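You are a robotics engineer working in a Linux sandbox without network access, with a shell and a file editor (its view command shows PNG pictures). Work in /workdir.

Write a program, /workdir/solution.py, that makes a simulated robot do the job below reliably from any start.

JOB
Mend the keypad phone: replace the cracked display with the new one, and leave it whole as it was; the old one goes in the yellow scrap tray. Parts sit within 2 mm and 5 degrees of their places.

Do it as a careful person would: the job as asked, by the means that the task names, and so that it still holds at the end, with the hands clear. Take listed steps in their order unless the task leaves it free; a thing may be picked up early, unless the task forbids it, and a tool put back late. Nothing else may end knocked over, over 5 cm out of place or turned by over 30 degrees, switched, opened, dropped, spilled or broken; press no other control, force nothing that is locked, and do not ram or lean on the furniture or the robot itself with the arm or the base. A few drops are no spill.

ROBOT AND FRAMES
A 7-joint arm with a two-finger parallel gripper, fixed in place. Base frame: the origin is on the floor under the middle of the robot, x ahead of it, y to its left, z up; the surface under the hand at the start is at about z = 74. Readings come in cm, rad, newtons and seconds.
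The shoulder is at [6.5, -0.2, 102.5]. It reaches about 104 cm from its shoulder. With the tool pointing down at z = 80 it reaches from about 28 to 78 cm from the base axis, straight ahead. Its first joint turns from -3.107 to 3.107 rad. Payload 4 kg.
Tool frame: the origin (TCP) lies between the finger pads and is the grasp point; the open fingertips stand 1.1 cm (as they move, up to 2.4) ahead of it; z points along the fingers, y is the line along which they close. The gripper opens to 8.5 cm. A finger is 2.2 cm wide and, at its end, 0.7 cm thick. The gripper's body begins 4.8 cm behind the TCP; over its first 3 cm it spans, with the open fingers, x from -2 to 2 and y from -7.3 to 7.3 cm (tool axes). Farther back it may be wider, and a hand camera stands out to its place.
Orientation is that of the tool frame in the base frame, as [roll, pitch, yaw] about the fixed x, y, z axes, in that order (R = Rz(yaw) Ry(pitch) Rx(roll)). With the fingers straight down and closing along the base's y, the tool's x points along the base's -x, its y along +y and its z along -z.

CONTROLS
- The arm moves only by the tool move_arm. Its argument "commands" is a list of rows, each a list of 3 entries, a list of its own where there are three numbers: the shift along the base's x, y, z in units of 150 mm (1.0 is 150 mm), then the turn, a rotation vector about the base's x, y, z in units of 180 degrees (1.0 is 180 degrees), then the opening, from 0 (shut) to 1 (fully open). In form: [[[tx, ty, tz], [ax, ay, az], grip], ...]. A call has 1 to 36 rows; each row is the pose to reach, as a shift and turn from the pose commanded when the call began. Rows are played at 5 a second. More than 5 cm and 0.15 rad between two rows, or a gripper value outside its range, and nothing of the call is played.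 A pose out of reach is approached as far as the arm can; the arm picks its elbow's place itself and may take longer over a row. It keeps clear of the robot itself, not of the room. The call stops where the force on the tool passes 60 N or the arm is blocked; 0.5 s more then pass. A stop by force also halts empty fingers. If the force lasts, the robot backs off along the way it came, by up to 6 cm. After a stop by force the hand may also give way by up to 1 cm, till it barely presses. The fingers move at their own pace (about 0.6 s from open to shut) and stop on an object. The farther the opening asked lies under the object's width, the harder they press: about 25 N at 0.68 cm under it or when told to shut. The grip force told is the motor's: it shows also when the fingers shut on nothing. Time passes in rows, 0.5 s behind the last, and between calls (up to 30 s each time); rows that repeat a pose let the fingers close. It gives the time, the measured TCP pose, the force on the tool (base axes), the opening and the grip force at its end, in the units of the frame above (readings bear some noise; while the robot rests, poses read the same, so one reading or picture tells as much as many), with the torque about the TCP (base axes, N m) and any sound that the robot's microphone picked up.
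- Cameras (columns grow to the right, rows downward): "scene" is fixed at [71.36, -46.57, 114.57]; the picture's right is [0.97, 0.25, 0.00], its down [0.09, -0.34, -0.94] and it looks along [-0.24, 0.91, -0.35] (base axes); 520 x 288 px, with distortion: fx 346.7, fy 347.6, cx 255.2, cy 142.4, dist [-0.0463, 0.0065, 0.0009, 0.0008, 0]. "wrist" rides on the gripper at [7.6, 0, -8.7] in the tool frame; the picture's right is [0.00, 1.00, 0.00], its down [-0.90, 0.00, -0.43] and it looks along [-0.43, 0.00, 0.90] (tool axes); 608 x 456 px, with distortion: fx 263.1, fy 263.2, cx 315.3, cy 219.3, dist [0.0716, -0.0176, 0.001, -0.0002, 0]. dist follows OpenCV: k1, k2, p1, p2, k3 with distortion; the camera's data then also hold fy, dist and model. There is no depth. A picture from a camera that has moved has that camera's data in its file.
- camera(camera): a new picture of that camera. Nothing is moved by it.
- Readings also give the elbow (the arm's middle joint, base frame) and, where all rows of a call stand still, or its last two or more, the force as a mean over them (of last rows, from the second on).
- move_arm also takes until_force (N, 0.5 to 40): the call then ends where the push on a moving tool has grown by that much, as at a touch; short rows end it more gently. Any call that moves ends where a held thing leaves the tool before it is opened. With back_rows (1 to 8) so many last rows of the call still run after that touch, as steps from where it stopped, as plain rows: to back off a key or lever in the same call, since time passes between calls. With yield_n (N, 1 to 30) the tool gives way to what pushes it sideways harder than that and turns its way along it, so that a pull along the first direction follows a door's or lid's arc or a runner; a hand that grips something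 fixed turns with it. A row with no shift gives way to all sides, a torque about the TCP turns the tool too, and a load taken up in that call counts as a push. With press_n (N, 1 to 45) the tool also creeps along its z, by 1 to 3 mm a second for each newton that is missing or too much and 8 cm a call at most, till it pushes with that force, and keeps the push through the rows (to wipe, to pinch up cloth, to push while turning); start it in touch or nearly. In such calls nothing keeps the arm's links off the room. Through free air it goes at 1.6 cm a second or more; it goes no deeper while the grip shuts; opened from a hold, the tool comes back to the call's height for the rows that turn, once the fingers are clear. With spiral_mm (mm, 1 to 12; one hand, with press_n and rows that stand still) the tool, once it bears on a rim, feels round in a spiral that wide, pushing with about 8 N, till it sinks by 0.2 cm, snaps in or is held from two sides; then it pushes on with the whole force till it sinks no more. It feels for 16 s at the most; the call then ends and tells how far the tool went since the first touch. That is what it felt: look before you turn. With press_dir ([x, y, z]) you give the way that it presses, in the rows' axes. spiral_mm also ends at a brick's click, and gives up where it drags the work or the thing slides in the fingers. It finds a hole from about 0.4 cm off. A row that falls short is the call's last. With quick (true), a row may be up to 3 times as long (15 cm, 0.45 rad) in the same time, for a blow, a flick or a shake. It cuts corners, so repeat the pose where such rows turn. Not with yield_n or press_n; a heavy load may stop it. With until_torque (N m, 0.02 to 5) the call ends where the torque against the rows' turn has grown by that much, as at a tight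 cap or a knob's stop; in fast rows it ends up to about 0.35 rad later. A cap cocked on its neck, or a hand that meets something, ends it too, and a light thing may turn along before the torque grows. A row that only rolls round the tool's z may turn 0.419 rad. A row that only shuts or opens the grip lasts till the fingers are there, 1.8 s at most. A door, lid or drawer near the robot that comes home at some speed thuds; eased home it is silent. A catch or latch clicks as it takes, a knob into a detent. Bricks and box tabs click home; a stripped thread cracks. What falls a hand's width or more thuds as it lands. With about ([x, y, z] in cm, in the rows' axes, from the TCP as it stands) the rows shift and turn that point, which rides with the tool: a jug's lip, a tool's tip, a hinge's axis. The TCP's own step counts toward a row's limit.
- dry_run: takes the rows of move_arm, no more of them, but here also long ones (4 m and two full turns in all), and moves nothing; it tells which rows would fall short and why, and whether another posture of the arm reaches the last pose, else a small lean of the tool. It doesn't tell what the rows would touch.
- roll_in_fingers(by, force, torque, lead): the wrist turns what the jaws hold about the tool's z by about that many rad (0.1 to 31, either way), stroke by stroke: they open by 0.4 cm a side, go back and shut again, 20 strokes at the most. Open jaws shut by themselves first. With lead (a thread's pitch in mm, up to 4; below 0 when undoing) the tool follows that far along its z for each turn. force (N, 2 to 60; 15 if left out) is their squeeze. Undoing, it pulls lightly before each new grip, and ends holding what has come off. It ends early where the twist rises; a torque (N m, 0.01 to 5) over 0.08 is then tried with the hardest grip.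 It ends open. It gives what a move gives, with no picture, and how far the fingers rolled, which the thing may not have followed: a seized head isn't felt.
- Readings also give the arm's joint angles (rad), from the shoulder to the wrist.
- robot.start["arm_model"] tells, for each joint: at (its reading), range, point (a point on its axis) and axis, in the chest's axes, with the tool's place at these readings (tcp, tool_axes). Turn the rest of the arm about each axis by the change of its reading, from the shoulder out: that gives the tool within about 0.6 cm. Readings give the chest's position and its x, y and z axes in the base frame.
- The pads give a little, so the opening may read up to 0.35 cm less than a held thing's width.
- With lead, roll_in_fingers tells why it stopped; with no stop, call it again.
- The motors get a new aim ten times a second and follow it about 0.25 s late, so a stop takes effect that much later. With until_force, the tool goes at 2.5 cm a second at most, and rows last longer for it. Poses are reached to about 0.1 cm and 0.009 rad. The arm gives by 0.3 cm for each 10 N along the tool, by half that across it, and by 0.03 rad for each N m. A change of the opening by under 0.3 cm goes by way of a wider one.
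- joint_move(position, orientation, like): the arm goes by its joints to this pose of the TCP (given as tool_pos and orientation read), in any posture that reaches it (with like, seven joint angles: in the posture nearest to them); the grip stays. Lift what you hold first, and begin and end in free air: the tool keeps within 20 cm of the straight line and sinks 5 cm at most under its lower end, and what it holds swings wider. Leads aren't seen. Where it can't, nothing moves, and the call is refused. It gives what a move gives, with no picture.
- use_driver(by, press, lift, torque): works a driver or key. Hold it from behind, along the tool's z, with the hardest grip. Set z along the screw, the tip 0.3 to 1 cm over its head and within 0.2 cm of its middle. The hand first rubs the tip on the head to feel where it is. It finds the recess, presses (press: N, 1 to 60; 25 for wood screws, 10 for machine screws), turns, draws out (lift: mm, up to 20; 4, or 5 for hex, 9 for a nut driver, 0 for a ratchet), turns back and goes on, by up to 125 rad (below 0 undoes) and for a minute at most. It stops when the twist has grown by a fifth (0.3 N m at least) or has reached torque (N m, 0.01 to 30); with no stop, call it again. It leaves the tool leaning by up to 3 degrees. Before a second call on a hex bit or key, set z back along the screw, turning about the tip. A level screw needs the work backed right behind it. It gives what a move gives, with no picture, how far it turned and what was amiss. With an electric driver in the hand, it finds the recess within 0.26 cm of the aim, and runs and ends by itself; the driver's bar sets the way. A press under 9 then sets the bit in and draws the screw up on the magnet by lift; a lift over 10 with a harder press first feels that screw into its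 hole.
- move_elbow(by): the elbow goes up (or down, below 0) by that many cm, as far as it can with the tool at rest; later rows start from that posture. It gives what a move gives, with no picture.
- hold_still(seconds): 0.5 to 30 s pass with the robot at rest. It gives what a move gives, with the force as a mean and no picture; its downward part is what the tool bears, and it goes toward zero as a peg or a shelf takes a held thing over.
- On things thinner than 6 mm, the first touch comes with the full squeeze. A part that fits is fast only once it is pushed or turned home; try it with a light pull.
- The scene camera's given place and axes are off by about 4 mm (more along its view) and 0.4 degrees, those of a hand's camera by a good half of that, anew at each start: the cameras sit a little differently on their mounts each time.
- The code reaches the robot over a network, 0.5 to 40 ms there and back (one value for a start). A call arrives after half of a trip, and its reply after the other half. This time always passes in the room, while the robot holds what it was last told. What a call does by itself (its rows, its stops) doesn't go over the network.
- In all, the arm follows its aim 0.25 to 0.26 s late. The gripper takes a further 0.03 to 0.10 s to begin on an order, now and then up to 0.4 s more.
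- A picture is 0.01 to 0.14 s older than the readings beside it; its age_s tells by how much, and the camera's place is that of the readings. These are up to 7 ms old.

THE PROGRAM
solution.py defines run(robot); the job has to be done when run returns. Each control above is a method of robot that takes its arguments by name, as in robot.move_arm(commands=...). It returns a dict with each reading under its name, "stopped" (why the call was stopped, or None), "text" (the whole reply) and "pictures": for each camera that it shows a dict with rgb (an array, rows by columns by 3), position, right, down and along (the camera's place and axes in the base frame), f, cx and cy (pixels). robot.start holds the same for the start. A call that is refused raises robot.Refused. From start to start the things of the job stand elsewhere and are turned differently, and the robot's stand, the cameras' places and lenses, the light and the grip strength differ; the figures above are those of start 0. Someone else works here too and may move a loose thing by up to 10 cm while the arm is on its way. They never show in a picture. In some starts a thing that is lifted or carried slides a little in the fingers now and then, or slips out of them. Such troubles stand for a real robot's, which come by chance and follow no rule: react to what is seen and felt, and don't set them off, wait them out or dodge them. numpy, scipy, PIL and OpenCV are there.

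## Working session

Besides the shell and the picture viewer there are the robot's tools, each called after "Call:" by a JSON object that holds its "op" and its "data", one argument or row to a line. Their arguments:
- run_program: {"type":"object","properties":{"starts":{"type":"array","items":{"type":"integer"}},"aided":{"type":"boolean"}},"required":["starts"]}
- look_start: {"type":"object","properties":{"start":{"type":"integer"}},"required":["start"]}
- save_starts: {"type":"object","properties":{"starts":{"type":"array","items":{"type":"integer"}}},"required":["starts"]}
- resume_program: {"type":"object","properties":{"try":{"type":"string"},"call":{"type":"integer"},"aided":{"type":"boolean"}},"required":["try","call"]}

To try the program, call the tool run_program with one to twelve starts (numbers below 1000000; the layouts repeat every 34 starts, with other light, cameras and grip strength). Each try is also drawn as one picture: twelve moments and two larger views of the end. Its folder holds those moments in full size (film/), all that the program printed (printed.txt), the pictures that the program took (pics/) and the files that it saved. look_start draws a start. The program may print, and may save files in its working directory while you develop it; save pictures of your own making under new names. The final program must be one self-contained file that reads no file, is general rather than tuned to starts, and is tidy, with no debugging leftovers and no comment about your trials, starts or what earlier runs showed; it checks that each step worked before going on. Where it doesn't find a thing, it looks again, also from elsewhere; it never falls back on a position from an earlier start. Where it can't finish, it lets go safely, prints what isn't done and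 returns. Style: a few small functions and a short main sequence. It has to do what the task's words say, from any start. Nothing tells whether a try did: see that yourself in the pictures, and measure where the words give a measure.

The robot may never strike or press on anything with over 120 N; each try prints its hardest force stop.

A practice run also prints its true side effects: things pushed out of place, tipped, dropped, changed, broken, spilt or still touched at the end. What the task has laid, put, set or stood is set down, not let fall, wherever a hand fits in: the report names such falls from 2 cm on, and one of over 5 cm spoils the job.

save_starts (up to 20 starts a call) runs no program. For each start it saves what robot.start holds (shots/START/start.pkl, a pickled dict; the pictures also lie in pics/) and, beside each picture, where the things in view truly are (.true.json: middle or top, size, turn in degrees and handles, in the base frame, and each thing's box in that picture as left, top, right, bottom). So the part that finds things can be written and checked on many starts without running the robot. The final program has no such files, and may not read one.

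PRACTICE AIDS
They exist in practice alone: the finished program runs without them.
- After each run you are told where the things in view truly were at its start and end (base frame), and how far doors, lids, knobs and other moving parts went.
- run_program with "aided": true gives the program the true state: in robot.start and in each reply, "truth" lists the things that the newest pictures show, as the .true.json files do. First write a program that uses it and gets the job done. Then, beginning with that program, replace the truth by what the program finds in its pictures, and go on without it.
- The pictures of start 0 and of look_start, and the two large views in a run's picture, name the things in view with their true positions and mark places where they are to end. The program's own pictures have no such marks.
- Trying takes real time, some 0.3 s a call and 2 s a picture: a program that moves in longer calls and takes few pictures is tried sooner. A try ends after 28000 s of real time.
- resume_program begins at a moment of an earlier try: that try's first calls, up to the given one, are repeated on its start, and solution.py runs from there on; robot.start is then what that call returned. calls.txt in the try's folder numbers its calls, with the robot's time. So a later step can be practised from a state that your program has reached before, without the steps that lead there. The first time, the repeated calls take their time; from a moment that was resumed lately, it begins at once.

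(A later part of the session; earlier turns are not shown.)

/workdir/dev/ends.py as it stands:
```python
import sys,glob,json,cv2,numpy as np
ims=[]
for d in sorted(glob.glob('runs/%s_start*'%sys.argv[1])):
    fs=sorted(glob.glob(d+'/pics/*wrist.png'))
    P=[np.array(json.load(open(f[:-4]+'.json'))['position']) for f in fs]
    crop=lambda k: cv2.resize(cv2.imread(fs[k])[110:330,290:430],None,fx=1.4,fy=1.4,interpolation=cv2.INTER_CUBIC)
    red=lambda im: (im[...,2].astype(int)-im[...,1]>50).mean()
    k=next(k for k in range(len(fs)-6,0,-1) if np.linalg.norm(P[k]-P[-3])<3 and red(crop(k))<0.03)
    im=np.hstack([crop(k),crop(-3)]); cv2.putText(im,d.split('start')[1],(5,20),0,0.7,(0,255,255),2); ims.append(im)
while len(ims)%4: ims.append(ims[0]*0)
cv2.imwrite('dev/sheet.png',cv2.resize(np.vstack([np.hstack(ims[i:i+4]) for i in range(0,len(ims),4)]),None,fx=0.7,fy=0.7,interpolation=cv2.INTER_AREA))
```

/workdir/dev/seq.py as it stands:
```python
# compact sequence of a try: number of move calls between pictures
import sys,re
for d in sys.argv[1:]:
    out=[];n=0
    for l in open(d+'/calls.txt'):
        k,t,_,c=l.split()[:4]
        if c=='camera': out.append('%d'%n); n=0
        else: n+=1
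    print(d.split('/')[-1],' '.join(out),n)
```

Call:
{"op": "run_program", "data": {
  "starts": [204,205,206,207,208,209,210,211,212,213,214,228]
}}

```text
start 204: the program ran to its end; ended at 452 s after 339 calls; force stops 0; side effects: none; picture: runs/046_start204/film.png
truly, at the start (base frame, cm): new display middle [33.3, 52.7, 75.5], turned -62.0 degrees; phone keypad middle [41.9, 40.5, 78.1], turned -45.0 degrees; red front shell middle [43.8, 42.4, 77.9], turned -45.0 degrees; cracked display middle [45.5, 44.1, 78.0], turned -45.0 degrees; scrap top [71.4, 14.9, 74.4], turned -45.0 degrees; yellow test plug middle [13.9, 51.6, 74.6], turned 45.0 degrees; blue test plug middle [16.0, 54.4, 74.6], turned 45.0 degrees; purple test plug middle [19.0, 56.4, 74.5], turned 45.0 degrees; display rest middle [33.3, 52.7, 74.6], turned -62.0 degrees; test speaker middle [20.5, 69.3, 78.5], turned -45.0 degrees; clamped keypad phone middle [43.8, 42.4, 76.0], turned -45.0 degrees
truly, at the end (base frame, cm): new display middle [45.5, 44.1, 78.0], turned -45.0 degrees; phone keypad middle [41.9, 40.4, 78.1], turned -45.0 degrees; display retainer middle [45.5, 44.1, 77.9], turned -45.0 degrees; red front shell middle [43.8, 42.4, 77.9], turned -45.0 degrees; cracked display middle [71.3, 14.9, 74.6], turned -45.0 degrees; scrap top [71.4, 14.9, 74.4], turned -45.0 degrees; clamped keypad phone middle [43.8, 42.4, 76.0], turned -45.0 degrees; display rest middle [33.3, 52.7, 74.6], turned -62.0 degrees; repair leaflet middle [75.4, 48.3, 87.3], turned -45.0 degrees; purple test plug middle [19.0, 56.4, 74.5], turned 45.0 degrees; blue test plug middle [16.0, 54.4, 74.6], turned 45.0 degrees; yellow test plug middle [13.9, 51.6, 74.6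], turned 45.0 degrees; test speaker middle [20.5, 69.3, 78.5], turned -45.0 degrees; stock carton of wick middle [55.8, 79.3, 78.2], turned -47.0 degrees; yellow scrap tray middle [71.4, 14.9, 75.2], turned -45.0 degrees; stock carton of fuses middle [51.1, 83.9, 77.3], turned -41.0 degrees
The phone is mended.

start 205: the program ran to its end; ended at 492 s after 376 calls; force stops 0; side effects: none; picture: runs/046_start205/film.png
truly, at the start (base frame, cm): new display middle [28.5, 66.9, 75.5], turned -34.0 degrees; phone keypad middle [38.3, 58.1, 78.1], turned -45.0 degrees; red front shell middle [40.3, 60.1, 77.9], turned -45.0 degrees; cracked display middle [42.0, 61.8, 78.0], turned -45.0 degrees; scrap top [67.9, 32.5, 74.4], turned -45.0 degrees; yellow test plug middle [10.4, 69.2, 74.6], turned 45.0 degrees; blue test plug middle [12.5, 72.1, 74.6], turned 45.0 degrees; display rest middle [28.5, 66.9, 74.6], turned -34.0 degrees; purple test plug middle [15.5, 74.0, 74.5], turned 45.0 degrees; clamped keypad phone middle [40.2, 60.0, 76.0], turned -45.0 degrees
truly, at the end (base frame, cm): new display middle [42.0, 61.8, 78.0], turned -45.0 degrees; phone keypad middle [38.3, 58.1, 78.1], turned -45.0 degrees; display retainer middle [42.0, 61.8, 77.9], turned -45.0 degrees; red front shell middle [40.3, 60.1, 77.9], turned -45.0 degrees; cracked display middle [68.2, 32.6, 74.6], turned -45.0 degrees; scrap top [67.9, 32.5, 74.4], turned -45.0 degrees; clamped keypad phone middle [40.2, 60.0, 76.0], turned -45.0 degrees; display rest middle [28.5, 66.9, 74.6], turned -34.0 degrees; repair leaflet middle [61.8, 67.5, 87.3], turned -47.0 degrees; purple test plug middle [15.5, 74.0, 74.5], turned 45.0 degrees; blue test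 plug middle [12.5, 72.1, 74.6], turned 45.0 degrees; yellow test plug middle [10.4, 69.2, 74.6], turned 45.0 degrees; test speaker middle [17.0, 87.0, 78.5], turned -45.0 degrees; stock carton of wick middle [52.2, 97.0, 78.2], turned -47.0 degrees; yellow scrap tray middle [67.9, 32.5, 75.2], turned -45.0 degrees; stock carton of fuses middle [47.6, 101.6, 77.3], turned -41.0 degrees
The phone is mended.

start 206: the program ran to its end; ended at 467 s after 353 calls; force stops 0; side effects: none; picture: runs/046_start206/film.png
truly, at the start (base frame, cm): new display middle [26.4, 61.3, 75.5], turned -75.0 degrees; phone keypad middle [38.3, 51.1, 78.1], turned -45.0 degrees; red front shell middle [40.3, 53.0, 77.9], turned -45.0 degrees; cracked display middle [42.0, 54.7, 78.0], turned -45.0 degrees; scrap top [67.9, 25.5, 74.4], turned -45.0 degrees; clamped keypad phone middle [40.2, 53.0, 76.0], turned -45.0 degrees; display rest middle [26.4, 61.3, 74.6], turned -75.0 degrees; yellow test plug middle [10.4, 62.2, 74.6], turned 45.0 degrees; blue test plug middle [12.5, 65.0, 74.6], turned 45.0 degrees; purple test plug middle [15.5, 67.0, 74.5], turned 45.0 degrees
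truly, at the end (base frame, cm): new display middle [42.0, 54.7, 78.0], turned -45.0 degrees; phone keypad middle [38.3, 51.0, 78.1], turned -45.0 degrees; red front shell middle [40.3, 53.0, 77.9], turned -45.0 degrees; cracked display middle [67.9, 25.6, 74.6], turned -45.0 degrees; clamped keypad phone middle [40.2, 53.0, 76.0], turned -45.0 degrees; display rest middle [26.4, 61.3, 74.6], turned -75.0 degrees; repair leaflet middle [68.4, 56.0, 87.3], turned -46.0 degrees; purple test plug middle [15.5, 67.0, 74.5], turned 45.0 degrees; blue test plug middle [12.5, 65.0, 74.6], turned 45.0 degrees; yellow test plug middle [10.4, 62.2, 74.6], turned 45.0 degrees; test speaker middle [17.0, 79.9, 78.5], turned -45.0 degrees; stock carton of wick middle [52.3, 89.9, 78.2], turned -47.0 degrees; yellow scrap tray middle [67.9, 25.5, 75.2], turned -45.0 degrees; stock carton of fuses middle [47.6, 94.5, 77.3], turned -41.0 degrees
The phone is mended.

start 207: the program ran to its end; ended at 456 s after 339 calls; force stops 0; side effects: none; picture: runs/046_start207/film.png
truly, at the start (base frame, cm): new display middle [35.1, 68.9, 75.5], turned -43.0 degrees; phone keypad middle [41.9, 47.5, 78.1], turned -45.0 degrees; red front shell middle [43.8, 49.5, 77.9], turned -45.0 degrees; cracked display middle [45.5, 51.2, 78.0], turned -45.0 degrees; scrap top [71.4, 21.9, 74.4], turned -45.0 degrees; clamped keypad phone middle [43.8, 49.4, 76.0], turned -45.0 degrees
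truly, at the end (base frame, cm): new display middle [45.5, 51.2, 78.0], turned -45.0 degrees; phone keypad middle [41.8, 47.5, 78.1], turned -45.0 degrees; display retainer middle [45.5, 51.2, 77.9], turned -45.0 degrees; red front shell middle [43.8, 49.5, 77.9], turned -45.0 degrees; cracked display middle [71.5, 21.9, 74.6], turned -45.0 degrees; scrap top [71.5, 21.9, 74.4], turned -45.0 degrees; clamped keypad phone middle [43.8, 49.4, 76.0], turned -45.0 degrees; display rest middle [35.1, 68.9, 74.6], turned -43.0 degrees; repair leaflet middle [72.7, 53.8, 87.3], turned -44.0 degrees; purple test plug middle [19.0, 63.4, 74.5], turned 45.0 degrees; blue test plug middle [16.0, 61.5, 74.6], turned 45.0 degrees; yellow test plug middle [13.9, 58.6, 74.6], turned 45.0 degrees; test speaker middle [20.5, 76.4, 78.5], turned -45.0 degrees; stock carton of wick middle [55.8, 86.3, 78.2], turned -47.0 degrees; yellow scrap tray middle [71.5, 21.9, 75.2], turned -45.0 degrees; stock carton of fuses middle [51.1, 91.0, 77.3], turned -41.0 degrees
The phone is mended.

start 208: the program ran to its end; ended at 485 s after 343 calls; force stops 0; side effects: none; picture: runs/046_start208/film.png
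truly, at the start (base frame, cm): new display middle [32.3, 73.3, 75.5], turned -62.0 degrees; phone keypad middle [41.9, 54.6, 78.1], turned -45.0 degrees; red front shell middle [43.8, 56.6, 77.9], turned -45.0 degrees; cracked display middle [45.5, 58.3, 78.0], turned -45.0 degrees; scrap top [71.4, 29.0, 74.4], turned -45.0 degrees; yellow scrap tray middle [71.4, 29.0, 75.2], turned -45.0 degrees
truly, at the end (base frame, cm): new display middle [45.5, 58.2, 78.0], turned -45.0 degrees; phone keypad middle [41.9, 54.6, 78.1], turned -45.0 degrees; red front shell middle [43.8, 56.6, 77.9], turned -45.0 degrees; cracked display middle [71.4, 28.9, 74.6], turned -45.0 degrees; scrap top [71.4, 29.0, 74.4], turned -45.0 degrees; clamped keypad phone middle [43.8, 56.5, 76.0], turned -45.0 degrees; display rest middle [32.3, 73.3, 74.6], turned -62.0 degrees; repair leaflet middle [73.2, 56.0, 87.3], turned -45.0 degrees; purple test plug middle [19.0, 70.5, 74.5], turned 45.0 degrees; blue test plug middle [16.0, 68.5, 74.6], turned 45.0 degrees; yellow test plug middle [13.9, 65.7, 74.6], turned 45.0 degrees; test speaker middle [20.5, 83.4, 78.5], turned -45.0 degrees; stock carton of wick middle [55.8, 93.4, 78.2], turned -47.0 degrees; yellow scrap tray middle [71.4, 29.0, 75.2], turned -45.0 degrees; stock carton of fuses middle [51.1, 98.1, 77.3], turned -41.0 degrees
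The phone is mended.

start 209: the program ran to its end; ended at 485 s after 351 calls; force stops 0; side effects: none; picture: runs/046_start209/film.png
truly, at the start (base frame, cm): new display middle [18.5, 47.0, 75.5], turned -78.0 degrees; phone keypad middle [34.8, 40.5, 78.1], turned -45.0 degrees; red front shell middle [36.8, 42.4, 77.9], turned -45.0 degrees; cracked display middle [38.5, 44.1, 78.0], turned -45.0 degrees; scrap top [64.3, 14.9, 74.4], turned -45.0 degrees; yellow scrap tray middle [64.3, 14.9, 75.2], turned -45.0 degrees
truly, at the end (base frame, cm): new display middle [38.4, 44.2, 78.0], turned -45.0 degrees; phone keypad middle [34.8, 40.5, 78.1], turned -45.0 degrees; display retainer middle [38.5, 44.1, 77.9], turned -45.0 degrees; red front shell middle [36.8, 42.4, 77.9], turned -45.0 degrees; cracked display middle [64.5, 15.1, 74.6], turned -45.0 degrees; scrap top [64.3, 14.9, 74.4], turned -45.0 degrees; clamped keypad phone middle [36.7, 42.4, 76.0], turned -45.0 degrees; display rest middle [18.5, 47.0, 74.6], turned -78.0 degrees; repair leaflet middle [65.8, 48.3, 87.3], turned -38.0 degrees; purple test plug middle [11.9, 56.4, 74.5], turned 45.0 degrees; blue test plug middle [9.0, 54.4, 74.6], turned 45.0 degrees; yellow test plug middle [6.8, 51.5, 74.6], turned 45.0 degrees; test speaker middle [13.4, 69.3, 78.5], turned -45.0 degrees; stock carton of wick middle [48.7, 79.3, 78.2], turned -47.0 degrees; yellow scrap tray middle [64.3, 14.9, 75.2], turned -45.0 degrees; stock carton of fuses middle [44.0, 83.9, 77.3], turned -41.0 degrees
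The phone is mended.

start 210: the program ran to its end; ended at 453 s after 349 calls; force stops 0; side effects: none; picture: runs/046_start210/film.png
truly, at the start (base frame, cm): new display middle [24.9, 59.3, 75.5], turned -32.0 degrees; phone keypad middle [34.8, 40.4, 78.1], turned -45.0 degrees; red front shell middle [36.8, 42.4, 77.9], turned -45.0 degrees; cracked display middle [38.5, 44.1, 78.0], turned -45.0 degrees; scrap top [64.3, 14.8, 74.4], turned -45.0 degrees; clamped keypad phone middle [36.7, 42.4, 76.0], turned -45.0 degrees; repair leaflet middle [62.0, 45.9, 87.3], turned -43.0 degrees
truly, at the end (base frame, cm): new display middle [38.4, 44.1, 78.0], turned -45.0 degrees; phone keypad middle [34.8, 40.4, 78.1], turned -45.0 degrees; red front shell middle [36.8, 42.4, 77.9], turned -45.0 degrees; cracked display middle [64.3, 14.9, 74.6], turned -45.0 degrees; scrap top [64.3, 14.8, 74.4], turned -45.0 degrees; clamped keypad phone middle [36.7, 42.4, 76.0], turned -45.0 degrees; repair leaflet middle [62.0, 45.9, 87.3], turned -43.0 degrees; display rest middle [24.9, 59.3, 74.6], turned -32.0 degrees; purple test plug middle [12.0, 56.4, 74.5], turned 45.0 degrees; blue test plug middle [9.0, 54.4, 74.6], turned 45.0 degrees; yellow test plug middle [6.9, 51.5, 74.6], turned 45.0 degrees; test speaker middle [13.4, 69.3, 78.5], turned -45.0 degrees; yellow scrap tray middle [64.3, 14.8, 75.2], turned -45.0 degrees
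The phone is mended.

start 211: the program ran to its end; ended at 472 s after 360 calls; force stops 0; side effects: none; picture: runs/046_start211/film.png
truly, at the start (base frame, cm): new display middle [22.9, 51.9, 75.5], turned -33.0 degrees; phone keypad middle [34.8, 40.5, 78.1], turned -45.0 degrees; red front shell middle [36.8, 42.4, 77.9], turned -45.0 degrees; cracked display middle [38.5, 44.1, 78.0], turned -45.0 degrees; scrap top [64.3, 14.9, 74.4], turned -45.0 degrees; clamped keypad phone middle [36.7, 42.4, 76.0], turned -45.0 degrees; display rest middle [22.9, 51.9, 74.6], turned -33.0 degrees; yellow test plug middle [6.8, 51.5, 74.6], turned 45.0 degrees; purple test plug middle [11.9, 56.4, 74.5], turned 45.0 degrees; blue test plug middle [9.0, 54.4, 74.6], turned 45.0 degrees; test speaker middle [13.4, 69.3, 78.5], turned -45.0 degrees
truly, at the end (base frame, cm): new display middle [38.4, 44.1, 78.0], turned -45.0 degrees; phone keypad middle [34.8, 40.5, 78.1], turned -45.0 degrees; red front shell middle [36.8, 42.4, 77.9], turned -45.0 degrees; cracked display middle [64.1, 14.8, 74.6], turned -45.0 degrees; scrap top [64.4, 14.9, 74.4], turned -45.0 degrees; clamped keypad phone middle [36.7, 42.4, 76.0], turned -45.0 degrees; display rest middle [22.9, 51.9, 74.6], turned -33.0 degrees; repair leaflet middle [67.0, 41.6, 87.3], turned -44.0 degrees; purple test plug middle [11.9, 56.4, 74.5], turned 45.0 degrees; blue test plug middle [9.0, 54.4, 74.6], turned 45.0 degrees; yellow test plug middle [6.8, 51.5, 74.6], turned 45.0 degrees; test speaker middle [13.4, 69.3, 78.5], turned -45.0 degrees; stock carton of wick middle [48.7, 79.3, 78.2], turned -47.0 degrees; yellow scrap tray middle [64.4, 14.9, 75.2], turned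 -45.0 degrees; stock carton of fuses middle [44.0, 83.9, 77.3], turned -41.0 degrees
The phone is mended.

start 212: the program ran to its end; ended at 619 s after 468 calls; force stops 0; side effects: none; picture: runs/046_start212/film.png
truly, at the start (base frame, cm): new display middle [22.8, 65.9, 75.5], turned -56.0 degrees; phone keypad middle [38.3, 58.1, 78.1], turned -45.0 degrees; red front shell middle [40.3, 60.1, 77.9], turned -45.0 degrees; cracked display middle [42.0, 61.8, 78.0], turned -45.0 degrees; scrap top [67.9, 32.5, 74.4], turned -45.0 degrees; display rest middle [22.8, 65.9, 74.6], turned -56.0 degrees; clamped keypad phone middle [40.2, 60.0, 76.0], turned -45.0 degrees; yellow test plug middle [10.4, 69.2, 74.6], turned 45.0 degrees; blue test plug middle [12.5, 72.1, 74.6], turned 45.0 degrees; purple test plug middle [15.5, 74.0, 74.5], turned 45.0 degrees
truly, at the end (base frame, cm): new display middle [42.0, 61.8, 78.0], turned -45.0 degrees; phone keypad middle [38.3, 58.1, 78.1], turned -45.0 degrees; display retainer middle [42.0, 61.8, 77.9], turned -45.0 degrees; red front shell middle [40.3, 60.1, 77.9], turned -45.0 degrees; cracked display middle [67.9, 32.5, 74.6], turned -45.0 degrees; scrap top [67.9, 32.5, 74.4], turned -45.0 degrees; clamped keypad phone middle [40.2, 60.0, 76.0], turned -45.0 degrees; display rest middle [22.8, 65.9, 74.6], turned -56.0 degrees; repair leaflet middle [69.5, 66.8, 87.3], turned -44.0 degrees; purple test plug middle [15.5, 74.0, 74.5], turned 45.0 degrees; blue test plug middle [12.5, 72.1, 74.6], turned 45.0 degrees; yellow test plug middle [10.4, 69.2, 74.6], turned 45.0 degrees; test speaker middle [17.0, 87.0, 78.5], turned -45.0 degrees; yellow scrap tray middle [67.9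, 32.5, 75.2], turned -45.0 degrees; stock carton of fuses middle [47.6, 101.6, 77.3], turned -41.0 degrees
Mishap: the hand was stopped in row 3: the held thing left the tool
Mishap: the front shell has moved
The phone is mended.

start 213: the program ran to its end; ended at 497 s after 371 calls; force stops 0; side effects: none; picture: runs/046_start213/film.png
truly, at the start (base frame, cm): new display middle [34.7, 66.1, 75.5], turned -54.0 degrees; phone keypad middle [41.9, 47.5, 78.1], turned -45.0 degrees; display retainer middle [45.5, 51.2, 77.9], turned -45.0 degrees; red front shell middle [43.8, 49.5, 77.9], turned -45.0 degrees; cracked display middle [45.5, 51.2, 78.0], turned -45.0 degrees; scrap top [71.4, 21.9, 74.4], turned -45.0 degrees; yellow scrap tray middle [71.4, 21.9, 75.2], turned -45.0 degrees
truly, at the end (base frame, cm): new display middle [45.5, 51.2, 78.0], turned -45.0 degrees; phone keypad middle [41.9, 47.5, 78.1], turned -45.0 degrees; display retainer middle [45.5, 51.2, 77.9], turned -45.0 degrees; red front shell middle [43.8, 49.5, 77.9], turned -45.0 degrees; cracked display middle [71.6, 22.0, 74.6], turned -45.0 degrees; scrap top [71.4, 21.9, 74.4], turned -45.0 degrees; clamped keypad phone middle [43.8, 49.4, 76.0], turned -45.0 degrees; display rest middle [34.7, 66.1, 74.6], turned -54.0 degrees; repair leaflet middle [70.2, 57.4, 87.3], turned -37.0 degrees; purple test plug middle [19.0, 63.4, 74.5], turned 45.0 degrees; blue test plug middle [16.0, 61.5, 74.6], turned 45.0 degrees; yellow test plug middle [13.9, 58.6, 74.6], turned 45.0 degrees; test speaker middle [20.5, 76.4, 78.5], turned -45.0 degrees; yellow scrap tray middle [71.4, 21.9, 75.2], turned -45.0 degrees
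The phone is mended.

start 214: the program ran to its end; ended at 526 s after 379 calls; force stops 0; side effects: none; picture: runs/046_start214/film.png
truly, at the start (base frame, cm): new display middle [20.8, 51.6, 75.5], turned -42.0 degrees; phone keypad middle [38.3, 44.0, 78.1], turned -45.0 degrees; red front shell middle [40.3, 46.0, 77.9], turned -45.0 degrees; cracked display middle [42.0, 47.7, 78.0], turned -45.0 degrees; scrap top [67.9, 18.4, 74.4], turned -45.0 degrees; clamped keypad phone middle [40.2, 45.9, 76.0], turned -45.0 degrees; display rest middle [20.8, 51.6, 74.6], turned -42.0 degrees; purple test plug middle [15.5, 59.9, 74.5], turned 45.0 degrees; yellow test plug middle [10.4, 55.1, 74.6], turned 45.0 degrees; blue test plug middle [12.5, 57.9, 74.6], turned 45.0 degrees; repair leaflet middle [64.3, 56.2, 87.3], turned -41.0 degrees
truly, at the end (base frame, cm): new display middle [42.0, 47.7, 78.0], turned -45.0 degrees; phone keypad middle [38.3, 44.0, 78.1], turned -45.0 degrees; red front shell middle [40.3, 46.0, 77.9], turned -45.0 degrees; cracked display middle [67.7, 18.4, 74.6], turned -45.0 degrees; scrap top [67.9, 18.4, 74.4], turned -45.0 degrees; clamped keypad phone middle [40.2, 45.9, 76.0], turned -45.0 degrees; display rest middle [20.8, 51.6, 74.6], turned -42.0 degrees; repair leaflet middle [64.3, 56.2, 87.3], turned -41.0 degrees; purple test plug middle [15.5, 59.9, 74.5], turned 45.0 degrees; blue test plug middle [12.5, 57.9, 74.6], turned 45.0 degrees; yellow test plug middle [10.4, 55.1, 74.6], turned 45.0 degrees; test speaker middle [17.0, 72.8, 78.5], turned -45.0 degrees; stock carton of wick middle [52.2, 82.8, 78.2], turned -47.0 degrees; yellow scrap tray middle [67.9, 18.4, 75.2],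 turned -45.0 degrees; stock carton of fuses middle [47.6, 87.5, 77.3], turned -41.0 degrees
The phone is mended.

start 228: the program ran to its end; ended at 533 s after 398 calls; force stops 0; side effects: none; picture: runs/046_start228/film.png
truly, at the start (base frame, cm): new display middle [21.6, 53.4, 75.5], turned -37.0 degrees; phone keypad middle [34.8, 47.5, 78.1], turned -45.0 degrees; red front shell middle [36.8, 49.5, 77.9], turned -45.0 degrees; cracked display middle [38.5, 51.2, 78.0], turned -45.0 degrees; scrap top [64.3, 21.9, 74.4], turned -45.0 degrees; display rest middle [21.6, 53.4, 74.6], turned -37.0 degrees; clamped keypad phone middle [36.7, 49.4, 76.0], turned -45.0 degrees; yellow test plug middle [6.8, 58.6, 74.6], turned 45.0 degrees; blue test plug middle [9.0, 61.4, 74.6], turned 45.0 degrees; purple test plug middle [11.9, 63.4, 74.5], turned 45.0 degrees
truly, at the end (base frame, cm): new display middle [38.4, 51.2, 78.0], turned -45.0 degrees; phone keypad middle [34.8, 47.5, 78.1], turned -45.0 degrees; display retainer middle [38.5, 51.2, 77.9], turned -45.0 degrees; red front shell middle [36.8, 49.5, 77.9], turned -45.0 degrees; cracked display middle [64.4, 21.7, 74.6], turned -45.0 degrees; clamped keypad phone middle [36.7, 49.4, 76.0], turned -45.0 degrees; display rest middle [21.6, 53.4, 74.6], turned -37.0 degrees; repair leaflet middle [65.6, 58.4, 87.3], turned -45.0 degrees; purple test plug middle [11.9, 63.4, 74.5], turned 45.0 degrees; blue test plug middle [9.0, 61.4, 74.6], turned 45.0 degrees; yellow test plug middle [6.8, 58.6, 74.6], turned 45.0 degrees; test speaker middle [13.4, 76.4, 78.5], turned -45.0 degrees; stock carton of wick middle [48.7, 86.3, 78.2], turned -47.0 degrees; yellow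 scrap tray middle [64.3, 21.9, 75.2], turned -45.0 degrees; stock carton of fuses middle [44.0, 91.0, 77.3], turned -41.0 degrees
Mishap: the retainer has moved
The phone is mended.
```

```bash
cd /workdir && cmp solution.py dev/bak/final_e.py && echo same && python dev/ends.py 046 && python dev/seq.py runs/046_start*
```

```text
same
046_start204 0 0 3 2 2 2 2 2 2 4 12 2 2 2 5 12 2 2 2 7 13 2 2 2 2 2 5 6 6 2 2 2 2 2 4 8 18 2 2 2 6 8 23 2 3 19 2 2 2 6 7 27 2 5 18
046_start205 0 0 3 2 2 2 2 2 2 4 12 2 2 2 2 2 9 15 2 2 2 4 14 3 2 2 2 2 2 2 6 6 6 2 2 2 2 3 4 7 21 2 2 2 8 6 30 2 4 21 2 2 2 8 8 29 2 3 20
046_start206 0 0 3 2 2 2 2 2 2 3 13 2 2 2 2 2 4 15 2 2 2 5 12 3 2 2 2 2 8 8 7 2 2 2 2 2 10 7 16 2 2 2 5 6 24 2 5 19 2 2 2 5 7 29 2 3 18
046_start207 0 0 3 2 2 2 2 2 2 4 11 2 2 2 2 2 5 12 2 2 2 6 13 2 2 2 2 2 4 6 7 2 2 2 2 2 5 6 16 2 2 2 4 7 25 2 3 20 2 2 2 7 6 27 2 4 18
046_start208 0 0 3 2 2 2 2 2 2 3 13 2 2 2 2 2 5 13 2 2 2 5 13 2 2 2 2 2 5 6 7 2 2 2 2 2 6 6 16 2 2 2 7 6 26 2 3 22 2 2 2 4 6 27 2 3 18
046_start209 0 0 3 2 2 2 2 2 2 9 12 3 2 3 2 2 7 15 2 2 2 7 13 2 2 2 2 2 6 6 7 2 2 2 2 2 8 7 16 2 2 2 5 7 24 2 5 17 2 2 2 5 7 23 2 4 16
046_start210 0 0 3 2 2 2 2 2 2 4 11 2 2 2 2 2 6 13 2 2 2 4 13 2 3 2 2 2 5 6 6 2 2 2 2 2 6 8 16 2 2 3 6 8 22 2 9 19 2 2 3 5 6 30 2 5 15
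046_start211 0 0 3 2 2 2 2 2 2 3 11 2 2 3 2 2 10 14 2 2 2 8 14 3 2 2 2 2 6 7 7 2 2 2 2 2 5 9 16 2 2 2 4 12 20 2 6 18 2 2 3 5 8 30 2 4 17
046_start212 0 0 3 2 2 2 2 2 2 4 11 2 2 3 2 2 6 15 2 2 2 5 14 2 2 2 2 2 9 7 7 2 2 2 2 2 5 6 20 2 2 2 9 11 23 2 5 23 2 4 22 2 2 2 7 5 2 2 3 2 3 6 13 2 2 3 10 6 30 2 4 21
046_start213 0 0 3 2 2 2 2 2 2 6 11 2 2 2 3 2 4 13 3 2 2 4 13 3 2 2 2 2 5 7 7 2 2 2 2 2 4 10 22 2 2 3 10 6 29 2 5 20 2 2 2 9 8 29 2 4 18
046_start214 0 0 3 2 2 2 2 2 2 4 12 3 3 2 2 2 6 13 3 2 2 7 15 2 2 2 2 2 7 13 7 2 2 2 2 3 5 8 20 2 2 2 6 9 25 2 3 22 2 2 2 7 8 32 2 5 18
046_start228 0 0 3 2 2 2 2 2 2 3 13 2 2 2 2 2 4 13 2 2 2 5 14 2 2 2 2 2 6 7 6 2 2 2 2 2 4 7 22 2 2 2 6 5 2 2 2 2 3 4 12 2 2 2 4 7 21 2 4 18 2 2 2 4 6 28 2 6 17
```

View /workdir/dev/sheet.png

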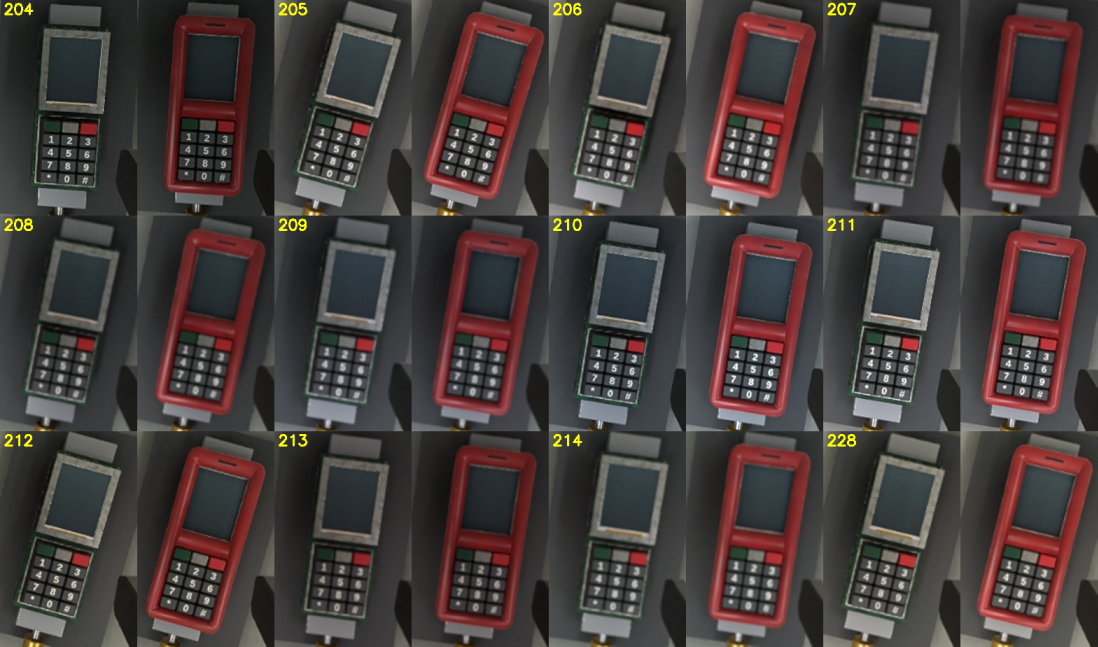

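Call:
{"op": "run_program", "data": {
  "starts": [215,216,217,218,219,220,221,222,223,224,225,226]
}}

```text
start 215: the program ran to its end; ended at 471 s after 356 calls; force stops 0; side effects: none; picture: runs/047_start215/film.png
truly, at the start (base frame, cm): new display middle [37.2, 60.6, 75.5], turned -37.0 degrees; phone keypad middle [41.9, 47.5, 78.1], turned -45.0 degrees; display retainer middle [45.5, 51.2, 77.9], turned -45.0 degrees; red front shell middle [43.8, 49.5, 77.9], turned -45.0 degrees; cracked display middle [45.5, 51.2, 78.0], turned -45.0 degrees; scrap top [71.4, 21.9, 74.4], turned -45.0 degrees; clamped keypad phone middle [43.8, 49.4, 76.0], turned -45.0 degrees; yellow scrap tray middle [71.4, 21.9, 75.2], turned -45.0 degrees; display rest middle [37.2, 60.6, 74.6], turned -37.0 degrees; repair leaflet middle [67.8, 60.0, 87.3], turned -49.0 degrees
truly, at the end (base frame, cm): new display middle [45.6, 51.2, 78.0], turned -45.0 degrees; phone keypad middle [41.8, 47.5, 78.1], turned -45.0 degrees; red front shell middle [43.8, 49.5, 77.9], turned -45.0 degrees; cracked display middle [71.3, 22.0, 74.6], turned -45.0 degrees; scrap top [71.4, 21.9, 74.4], turned -45.0 degrees; clamped keypad phone middle [43.8, 49.4, 76.0], turned -45.0 degrees; display rest middle [37.2, 60.6, 74.6], turned -37.0 degrees; repair leaflet middle [67.8, 60.0, 87.3], turned -49.0 degrees; purple test plug middle [19.0, 63.4, 74.5], turned 45.0 degrees; blue test plug middle [16.0, 61.5, 74.6], turned 45.0 degrees; yellow test plug middle [13.9, 58.6, 74.6], turned 45.0 degrees; test speaker middle [20.5, 76.4, 78.5], turned -45.0 degrees; stock carton of wick middle [55.8, 86.3, 78.2], turned -47.0 degrees; yellow scrap tray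 middle [71.4, 21.9, 75.2], turned -45.0 degrees; stock carton of fuses middle [51.1, 91.0, 77.3], turned -41.0 degrees
The phone is mended.

start 216: the program ran to its end; ended at 552 s after 403 calls; force stops 0; side effects: none; picture: runs/047_start216/film.png
truly, at the start (base frame, cm): new display middle [36.0, 70.3, 75.5], turned -26.0 degrees; phone keypad middle [41.9, 54.6, 78.1], turned -45.0 degrees; red front shell middle [43.8, 56.6, 77.9], turned -45.0 degrees; cracked display middle [45.5, 58.3, 78.0], turned -45.0 degrees; scrap top [71.4, 29.0, 74.4], turned -45.0 degrees; clamped keypad phone middle [43.8, 56.5, 76.0], turned -45.0 degrees
truly, at the end (base frame, cm): new display middle [45.5, 58.3, 78.0], turned -45.0 degrees; phone keypad middle [41.9, 54.6, 78.1], turned -45.0 degrees; display retainer middle [45.5, 58.3, 77.9], turned -45.0 degrees; red front shell middle [43.8, 56.6, 77.9], turned -45.0 degrees; cracked display middle [71.3, 28.9, 74.6], turned -45.0 degrees; scrap top [71.4, 29.0, 74.4], turned -45.0 degrees; clamped keypad phone middle [43.8, 56.5, 76.0], turned -45.0 degrees; display rest middle [36.0, 70.3, 74.6], turned -26.0 degrees; repair leaflet middle [71.0, 63.8, 87.3], turned -47.0 degrees; purple test plug middle [19.0, 70.5, 74.5], turned 45.0 degrees; blue test plug middle [16.0, 68.5, 74.6], turned 45.0 degrees; yellow test plug middle [13.9, 65.7, 74.6], turned 45.0 degrees; test speaker middle [20.5, 83.4, 78.5], turned -45.0 degrees; stock carton of wick middle [55.8, 93.4, 78.2], turned -47.0 degrees; yellow scrap tray middle [71.4, 29.0, 75.2], turned -45.0 degrees; stock carton of fuses middle [51.1, 98.1, 77.3], turned -41.0 degrees
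Mishap: the retainer has moved
The phone is mended.

start 217: the program ran to its end; ended at 518 s after 379 calls; force stops 0; side effects: none; picture: runs/047_start217/film.png
truly, at the start (base frame, cm): new display middle [21.0, 54.6, 75.5], turned -10.0 degrees; phone keypad middle [31.2, 44.0, 78.1], turned -45.0 degrees; red front shell middle [33.2, 46.0, 77.9], turned -45.0 degrees; cracked display middle [34.9, 47.7, 78.0], turned -45.0 degrees; scrap top [60.8, 18.4, 74.4], turned -45.0 degrees; yellow scrap tray middle [60.8, 18.4, 75.2], turned -45.0 degrees
truly, at the end (base frame, cm): new display middle [34.9, 47.7, 78.0], turned -45.0 degrees; phone keypad middle [31.2, 44.0, 78.1], turned -45.0 degrees; red front shell middle [33.2, 46.0, 77.9], turned -45.0 degrees; cracked display middle [60.7, 18.4, 74.6], turned -45.0 degrees; scrap top [60.8, 18.4, 74.4], turned -45.0 degrees; clamped keypad phone middle [33.2, 45.9, 76.0], turned -45.0 degrees; display rest middle [21.0, 54.6, 74.6], turned -10.0 degrees; repair leaflet middle [60.1, 50.4, 87.3], turned -48.0 degrees; purple test plug middle [8.4, 59.9, 74.5], turned 45.0 degrees; blue test plug middle [5.4, 57.9, 74.6], turned 45.0 degrees; yellow test plug middle [3.3, 55.1, 74.6], turned 45.0 degrees; test speaker middle [9.9, 72.8, 78.5], turned -45.0 degrees; stock carton of wick middle [45.2, 82.8, 78.2], turned -47.0 degrees; yellow scrap tray middle [60.8, 18.4, 75.2], turned -45.0 degrees; stock carton of fuses middle [40.5, 87.5, 77.3], turned -41.0 degrees
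The phone is mended.

start 218: the program ran to its end; ended at 463 s after 354 calls; force stops 0; side effects: none; picture: runs/047_start218/film.png
truly, at the start (base frame, cm): new display middle [30.5, 56.2, 75.5], turned -44.0 degrees; phone keypad middle [38.3, 44.0, 78.1], turned -45.0 degrees; red front shell middle [40.3, 46.0, 77.9], turned -45.0 degrees; cracked display middle [42.0, 47.7, 78.0], turned -45.0 degrees; scrap top [67.9, 18.4, 74.4], turned -45.0 degrees; clamped keypad phone middle [40.2, 45.9, 76.0], turned -45.0 degrees; yellow scrap tray middle [67.9, 18.4, 75.2], turned -45.0 degrees
truly, at the end (base frame, cm): new display middle [42.0, 47.7, 78.0], turned -45.0 degrees; phone keypad middle [38.3, 44.0, 78.1], turned -45.0 degrees; red front shell middle [40.3, 46.0, 77.9], turned -45.0 degrees; cracked display middle [68.1, 18.9, 74.6], turned -45.0 degrees; scrap top [67.9, 18.4, 74.4], turned -45.0 degrees; clamped keypad phone middle [40.2, 45.9, 76.0], turned -45.0 degrees; display rest middle [30.5, 56.2, 74.6], turned -44.0 degrees; repair leaflet middle [72.1, 48.4, 87.3], turned -42.0 degrees; purple test plug middle [15.5, 59.9, 74.5], turned 45.0 degrees; blue test plug middle [12.5, 57.9, 74.6], turned 45.0 degrees; yellow test plug middle [10.4, 55.1, 74.6], turned 45.0 degrees; test speaker middle [17.0, 72.8, 78.5], turned -45.0 degrees; stock carton of wick middle [52.2, 82.8, 78.2], turned -47.0 degrees; yellow scrap tray middle [67.9, 18.4, 75.2], turned -45.0 degrees; stock carton of fuses middle [47.6, 87.5, 77.3], turned -41.0 degrees
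The phone is mended.

start 219: the program ran to its end; ended at 588 s after 422 calls; force stops 0; side effects: none; picture: runs/047_start219/film.png
truly, at the start (base frame, cm): new display middle [20.6, 63.9, 75.5], turned -68.0 degrees; phone keypad middle [27.7, 47.5, 78.1], turned -45.0 degrees; red front shell middle [29.7, 49.5, 77.9], turned -45.0 degrees; cracked display middle [31.4, 51.2, 78.0], turned -45.0 degrees; scrap top [57.3, 21.9, 74.4], turned -45.0 degrees; clamped keypad phone middle [29.6, 49.4, 76.0], turned -45.0 degrees; yellow scrap tray middle [57.3, 21.9, 75.2], turned -45.0 degrees; repair leaflet middle [62.9, 50.5, 87.3], turned -42.0 degrees
truly, at the end (base frame, cm): new display middle [31.4, 51.2, 78.0], turned -45.0 degrees; phone keypad middle [27.7, 47.5, 78.1], turned -45.0 degrees; red front shell middle [29.7, 49.5, 77.9], turned -45.0 degrees; cracked display middle [57.2, 21.8, 74.6], turned -45.0 degrees; scrap top [57.3, 22.0, 74.4], turned -45.0 degrees; clamped keypad phone middle [29.6, 49.4, 76.0], turned -45.0 degrees; display rest middle [20.6, 63.9, 74.6], turned -68.0 degrees; purple test plug middle [4.9, 63.4, 74.5], turned 45.0 degrees; repair leaflet middle [62.9, 50.5, 87.3], turned -42.0 degrees; blue test plug middle [1.9, 61.4, 74.6], turned 45.0 degrees; yellow test plug middle [-0.2, 58.6, 74.6], turned 45.0 degrees; test speaker middle [6.4, 76.4, 78.5], turned -45.0 degrees; stock carton of wick middle [41.6, 86.3, 78.2], turned -47.0 degrees; yellow scrap tray middle [57.3, 22.0, 75.2], turned -45.0 degrees; stock carton of fuses middle [37.0, 91.0, 77.3], turned -41.0 degrees
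Mishap: the hand was stopped in row 6: the held thing left the tool
Mishap: the hand was stopped in row 4: the held thing left the tool
The phone is mended.

start 220: the program ran to its end; ended at 537 s after 383 calls; force stops 0; side effects: none; picture: runs/047_start220/film.png
truly, at the start (base frame, cm): new display middle [21.7, 69.5, 75.5], turned -18.0 degrees; phone keypad middle [31.2, 58.1, 78.1], turned -45.0 degrees; display retainer middle [34.9, 61.8, 77.9], turned -45.0 degrees; red front shell middle [33.2, 60.1, 77.9], turned -45.0 degrees; cracked display middle [34.9, 61.8, 78.0], turned -45.0 degrees; scrap top [60.8, 32.5, 74.4], turned -45.0 degrees; yellow scrap tray middle [60.8, 32.5, 75.2], turned -45.0 degrees; clamped keypad phone middle [33.2, 60.0, 76.0], turned -45.0 degrees
truly, at the end (base frame, cm): new display middle [34.9, 61.8, 78.0], turned -45.0 degrees; phone keypad middle [31.2, 58.1, 78.1], turned -45.0 degrees; red front shell middle [33.2, 60.1, 77.9], turned -45.0 degrees; cracked display middle [60.7, 32.7, 74.6], turned -45.0 degrees; scrap top [60.8, 32.5, 74.4], turned -45.0 degrees; clamped keypad phone middle [33.2, 60.0, 76.0], turned -45.0 degrees; display rest middle [21.7, 69.5, 74.6], turned -18.0 degrees; repair leaflet middle [60.3, 65.7, 87.3], turned -36.0 degrees; purple test plug middle [8.4, 74.0, 74.5], turned 45.0 degrees; blue test plug middle [5.4, 72.1, 74.6], turned 45.0 degrees; yellow test plug middle [3.3, 69.2, 74.6], turned 45.0 degrees; test speaker middle [9.9, 87.0, 78.5], turned -45.0 degrees; stock carton of wick middle [45.2, 97.0, 78.2], turned -47.0 degrees; yellow scrap tray middle [60.8, 32.5, 75.2], turned -45.0 degrees; stock carton of fuses middle [40.5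, 101.6, 77.3], turned -41.0 degrees
The phone is mended.

start 221: the program ran to its end; ended at 462 s after 354 calls; force stops 0; side effects: none; picture: runs/047_start221/film.png
truly, at the start (base frame, cm): new display middle [31.4, 64.2, 75.5], turned -9.0 degrees; phone keypad middle [38.3, 51.1, 78.1], turned -45.0 degrees; red front shell middle [40.3, 53.0, 77.9], turned -45.0 degrees; cracked display middle [42.0, 54.7, 78.0], turned -45.0 degrees; scrap top [67.9, 25.5, 74.4], turned -45.0 degrees; clamped keypad phone middle [40.2, 53.0, 76.0], turned -45.0 degrees; display rest middle [31.4, 64.2, 74.6], turned -9.0 degrees
truly, at the end (base frame, cm): new display middle [42.0, 54.7, 78.0], turned -45.0 degrees; phone keypad middle [38.3, 51.1, 78.1], turned -45.0 degrees; display retainer middle [42.0, 54.7, 77.9], turned -45.0 degrees; red front shell middle [40.3, 53.0, 77.9], turned -45.0 degrees; cracked display middle [68.0, 25.5, 74.6], turned -45.0 degrees; scrap top [68.0, 25.5, 74.4], turned -45.0 degrees; clamped keypad phone middle [40.2, 53.0, 76.0], turned -45.0 degrees; display rest middle [31.4, 64.2, 74.6], turned -9.0 degrees; repair leaflet middle [63.2, 63.6, 87.3], turned -48.0 degrees; purple test plug middle [15.5, 67.0, 74.5], turned 45.0 degrees; blue test plug middle [12.5, 65.0, 74.6], turned 45.0 degrees; yellow test plug middle [10.4, 62.2, 74.6], turned 45.0 degrees; test speaker middle [17.0, 79.9, 78.5], turned -45.0 degrees; stock carton of wick middle [52.2, 89.9, 78.2], turned -47.0 degrees; yellow scrap tray middle [68.0, 25.5, 75.2], turned -45.0 degrees; stock carton of fuses middle [47.6, 94.5, 77.3], turned -41.0 degrees
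The phone is mended.

start 222: the program ran to its end; ended at 499 s after 368 calls; force stops 0; side effects: none; picture: runs/047_start222/film.png
truly, at the start (base frame, cm): new display middle [38.0, 80.2, 75.5], turned -59.0 degrees; phone keypad middle [38.3, 58.1, 78.1], turned -45.0 degrees; red front shell middle [40.3, 60.1, 77.9], turned -45.0 degrees; cracked display middle [42.0, 61.8, 78.0], turned -45.0 degrees; scrap top [67.9, 32.5, 74.4], turned -45.0 degrees
truly, at the end (base frame, cm): new display middle [42.0, 61.8, 78.0], turned -45.0 degrees; phone keypad middle [38.3, 58.1, 78.1], turned -45.0 degrees; red front shell middle [40.3, 60.1, 77.9], turned -45.0 degrees; cracked display middle [68.0, 32.6, 74.6], turned -45.0 degrees; scrap top [67.9, 32.5, 74.4], turned -45.0 degrees; clamped keypad phone middle [40.2, 60.0, 76.0], turned -45.0 degrees; display rest middle [38.0, 80.2, 74.6], turned -59.0 degrees; repair leaflet middle [68.0, 67.4, 87.3], turned -45.0 degrees; purple test plug middle [15.5, 74.0, 74.5], turned 45.0 degrees; blue test plug middle [12.5, 72.1, 74.6], turned 45.0 degrees; yellow test plug middle [10.4, 69.2, 74.6], turned 45.0 degrees; test speaker middle [17.0, 87.0, 78.5], turned -45.0 degrees; yellow scrap tray middle [67.9, 32.5, 75.2], turned -45.0 degrees
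The phone is mended.

start 223: the program ran to its end; ended at 468 s after 344 calls; force stops 0; side effects: none; picture: runs/047_start223/film.png
truly, at the start (base frame, cm): new display middle [17.6, 61.5, 75.5], turned -22.0 degrees; phone keypad middle [31.3, 51.1, 78.1], turned -45.0 degrees; red front shell middle [33.2, 53.0, 77.9], turned -45.0 degrees; cracked display middle [34.9, 54.7, 78.0], turned -45.0 degrees; scrap top [60.8, 25.5, 74.4], turned -45.0 degrees; clamped keypad phone middle [33.2, 53.0, 76.0], turned -45.0 degrees; display rest middle [17.6, 61.5, 74.6], turned -22.0 degrees; yellow test plug middle [3.3, 62.2, 74.6], turned 45.0 degrees; purple test plug middle [8.4, 67.0, 74.5], turned 45.0 degrees; blue test plug middle [5.4, 65.0, 74.6], turned 45.0 degrees
truly, at the end (base frame, cm): new display middle [35.0, 54.7, 78.0], turned -45.0 degrees; phone keypad middle [31.3, 51.0, 78.1], turned -45.0 degrees; red front shell middle [33.2, 53.0, 77.9], turned -45.0 degrees; cracked display middle [60.8, 25.2, 74.6], turned -45.0 degrees; scrap top [60.9, 25.4, 74.4], turned -45.0 degrees; clamped keypad phone middle [33.2, 53.0, 76.0], turned -45.0 degrees; display rest middle [17.6, 61.5, 74.6], turned -22.0 degrees; repair leaflet middle [60.0, 61.2, 87.3], turned -44.0 degrees; purple test plug middle [8.4, 67.0, 74.5], turned 45.0 degrees; blue test plug middle [5.4, 65.0, 74.6], turned 45.0 degrees; yellow test plug middle [3.3, 62.2, 74.6], turned 45.0 degrees; test speaker middle [9.9, 79.9, 78.5], turned -45.0 degrees; stock carton of wick middle [45.2, 89.9, 78.2], turned -47.0 degrees; yellow scrap tray middle [60.9, 25.4, 75.2], turned -45.0 degrees; stock carton of fuses middle [40.5, 94.5, 77.3],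 turned -41.0 degrees
The phone is mended.

start 224: the program ran to its end; ended at 484 s after 358 calls; force stops 0; side effects: none; picture: runs/047_start224/film.png
truly, at the start (base frame, cm): new display middle [17.7, 53.9, 75.5], turned -17.0 degrees; phone keypad middle [31.2, 44.0, 78.1], turned -45.0 degrees; display retainer middle [34.9, 47.7, 77.9], turned -45.0 degrees; red front shell middle [33.2, 46.0, 77.9], turned -45.0 degrees; cracked display middle [34.9, 47.7, 78.0], turned -45.0 degrees; scrap top [60.8, 18.4, 74.4], turned -45.0 degrees; clamped keypad phone middle [33.2, 45.9, 76.0], turned -45.0 degrees; repair leaflet middle [56.1, 55.7, 87.3], turned -54.0 degrees; yellow scrap tray middle [60.8, 18.4, 75.2], turned -45.0 degrees; display rest middle [17.7, 53.9, 74.6], turned -17.0 degrees
truly, at the end (base frame, cm): new display middle [34.9, 47.6, 78.0], turned -45.0 degrees; phone keypad middle [31.2, 44.0, 78.1], turned -45.0 degrees; display retainer middle [34.9, 47.7, 77.9], turned -45.0 degrees; red front shell middle [33.2, 46.0, 77.9], turned -45.0 degrees; cracked display middle [60.9, 18.4, 74.6], turned -45.0 degrees; scrap top [60.8, 18.4, 74.4], turned -45.0 degrees; clamped keypad phone middle [33.2, 45.9, 76.0], turned -45.0 degrees; display rest middle [17.7, 53.9, 74.6], turned -17.0 degrees; repair leaflet middle [56.1, 55.7, 87.3], turned -54.0 degrees; purple test plug middle [8.4, 59.9, 74.5], turned 45.0 degrees; blue test plug middle [5.4, 57.9, 74.6], turned 45.0 degrees; yellow test plug middle [3.3, 55.1, 74.6], turned 45.0 degrees; test speaker middle [9.9, 72.8, 78.5], turned -45.0 degrees; stock carton of wick middle [45.2, 82.8, 78.2], turned -47.0 degrees; yellow scrap tray middle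 [60.8, 18.4, 75.2], turned -45.0 degrees; stock carton of fuses middle [40.5, 87.5, 77.3], turned -41.0 degrees
The phone is mended.

start 225: the program ran to its end; ended at 570 s after 413 calls; force stops 0; side effects: none; picture: runs/047_start225/film.png
truly, at the start (base frame, cm): new display middle [19.8, 65.2, 75.5], turned -34.0 degrees; phone keypad middle [34.8, 61.7, 78.1], turned -45.0 degrees; red front shell middle [36.8, 63.6, 77.9], turned -45.0 degrees; cracked display middle [38.5, 65.3, 78.0], turned -45.0 degrees; scrap top [64.3, 36.1, 74.4], turned -45.0 degrees; yellow scrap tray middle [64.3, 36.1, 75.2], turned -45.0 degrees
truly, at the end (base frame, cm): new display middle [38.4, 65.3, 78.0], turned -45.0 degrees; phone keypad middle [34.8, 61.7, 78.1], turned -45.0 degrees; display retainer middle [38.5, 65.3, 77.9], turned -45.0 degrees; red front shell middle [36.8, 63.6, 77.9], turned -45.0 degrees; cracked display middle [65.2, 35.8, 74.6], turned -17.0 degrees; scrap top [64.3, 36.1, 74.4], turned -45.0 degrees; clamped keypad phone middle [36.7, 63.6, 76.0], turned -45.0 degrees; display rest middle [19.8, 65.2, 74.6], turned -34.0 degrees; repair leaflet middle [63.0, 67.4, 87.3], turned -49.0 degrees; purple test plug middle [11.9, 77.6, 74.5], turned 45.0 degrees; blue test plug middle [9.0, 75.6, 74.6], turned 45.0 degrees; yellow test plug middle [6.8, 72.8, 74.6], turned 45.0 degrees; test speaker middle [13.4, 90.5, 78.5], turned -45.0 degrees; stock carton of wick middle [48.7, 100.5, 78.2], turned -47.0 degrees; yellow scrap tray middle [64.3, 36.1, 75.2], turned -45.0 degrees; stock carton of fuses middle [44.0, 105.2, 77.3], turned -41.0 degrees
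Mishap: the hand was stopped in row 10: the held thing left the tool
Mishap: the retainer has moved
The phone is mended.

start 226: the program ran to its end; ended at 486 s after 367 calls; force stops 0; side effects: none; picture: runs/047_start226/film.png
truly, at the start (base frame, cm): new display middle [28.9, 74.9, 75.5], turned -10.0 degrees; phone keypad middle [34.8, 54.6, 78.1], turned -45.0 degrees; display retainer middle [38.5, 58.3, 77.9], turned -45.0 degrees; red front shell middle [36.8, 56.6, 77.9], turned -45.0 degrees; cracked display middle [38.5, 58.3, 78.0], turned -45.0 degrees; scrap top [64.3, 29.0, 74.4], turned -45.0 degrees; yellow scrap tray middle [64.3, 29.0, 75.2], turned -45.0 degrees
truly, at the end (base frame, cm): new display middle [38.4, 58.3, 78.0], turned -45.0 degrees; phone keypad middle [34.8, 54.6, 78.1], turned -45.0 degrees; red front shell middle [36.8, 56.6, 77.9], turned -45.0 degrees; cracked display middle [64.5, 28.9, 74.6], turned -45.0 degrees; scrap top [64.4, 29.1, 74.4], turned -45.0 degrees; clamped keypad phone middle [36.7, 56.5, 76.0], turned -45.0 degrees; display rest middle [28.9, 74.9, 74.6], turned -10.0 degrees; repair leaflet middle [67.8, 60.5, 87.3], turned -48.0 degrees; purple test plug middle [12.0, 70.5, 74.5], turned 45.0 degrees; blue test plug middle [9.0, 68.5, 74.6], turned 45.0 degrees; yellow test plug middle [6.9, 65.7, 74.6], turned 45.0 degrees; test speaker middle [13.4, 83.4, 78.5], turned -45.0 degrees; stock carton of wick middle [48.7, 93.4, 78.2], turned -47.0 degrees; yellow scrap tray middle [64.4, 29.1, 75.2], turned -45.0 degrees; stock carton of fuses middle [44.1, 98.1, 77.3], turned -41.0 degrees
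The phone is mended.
```

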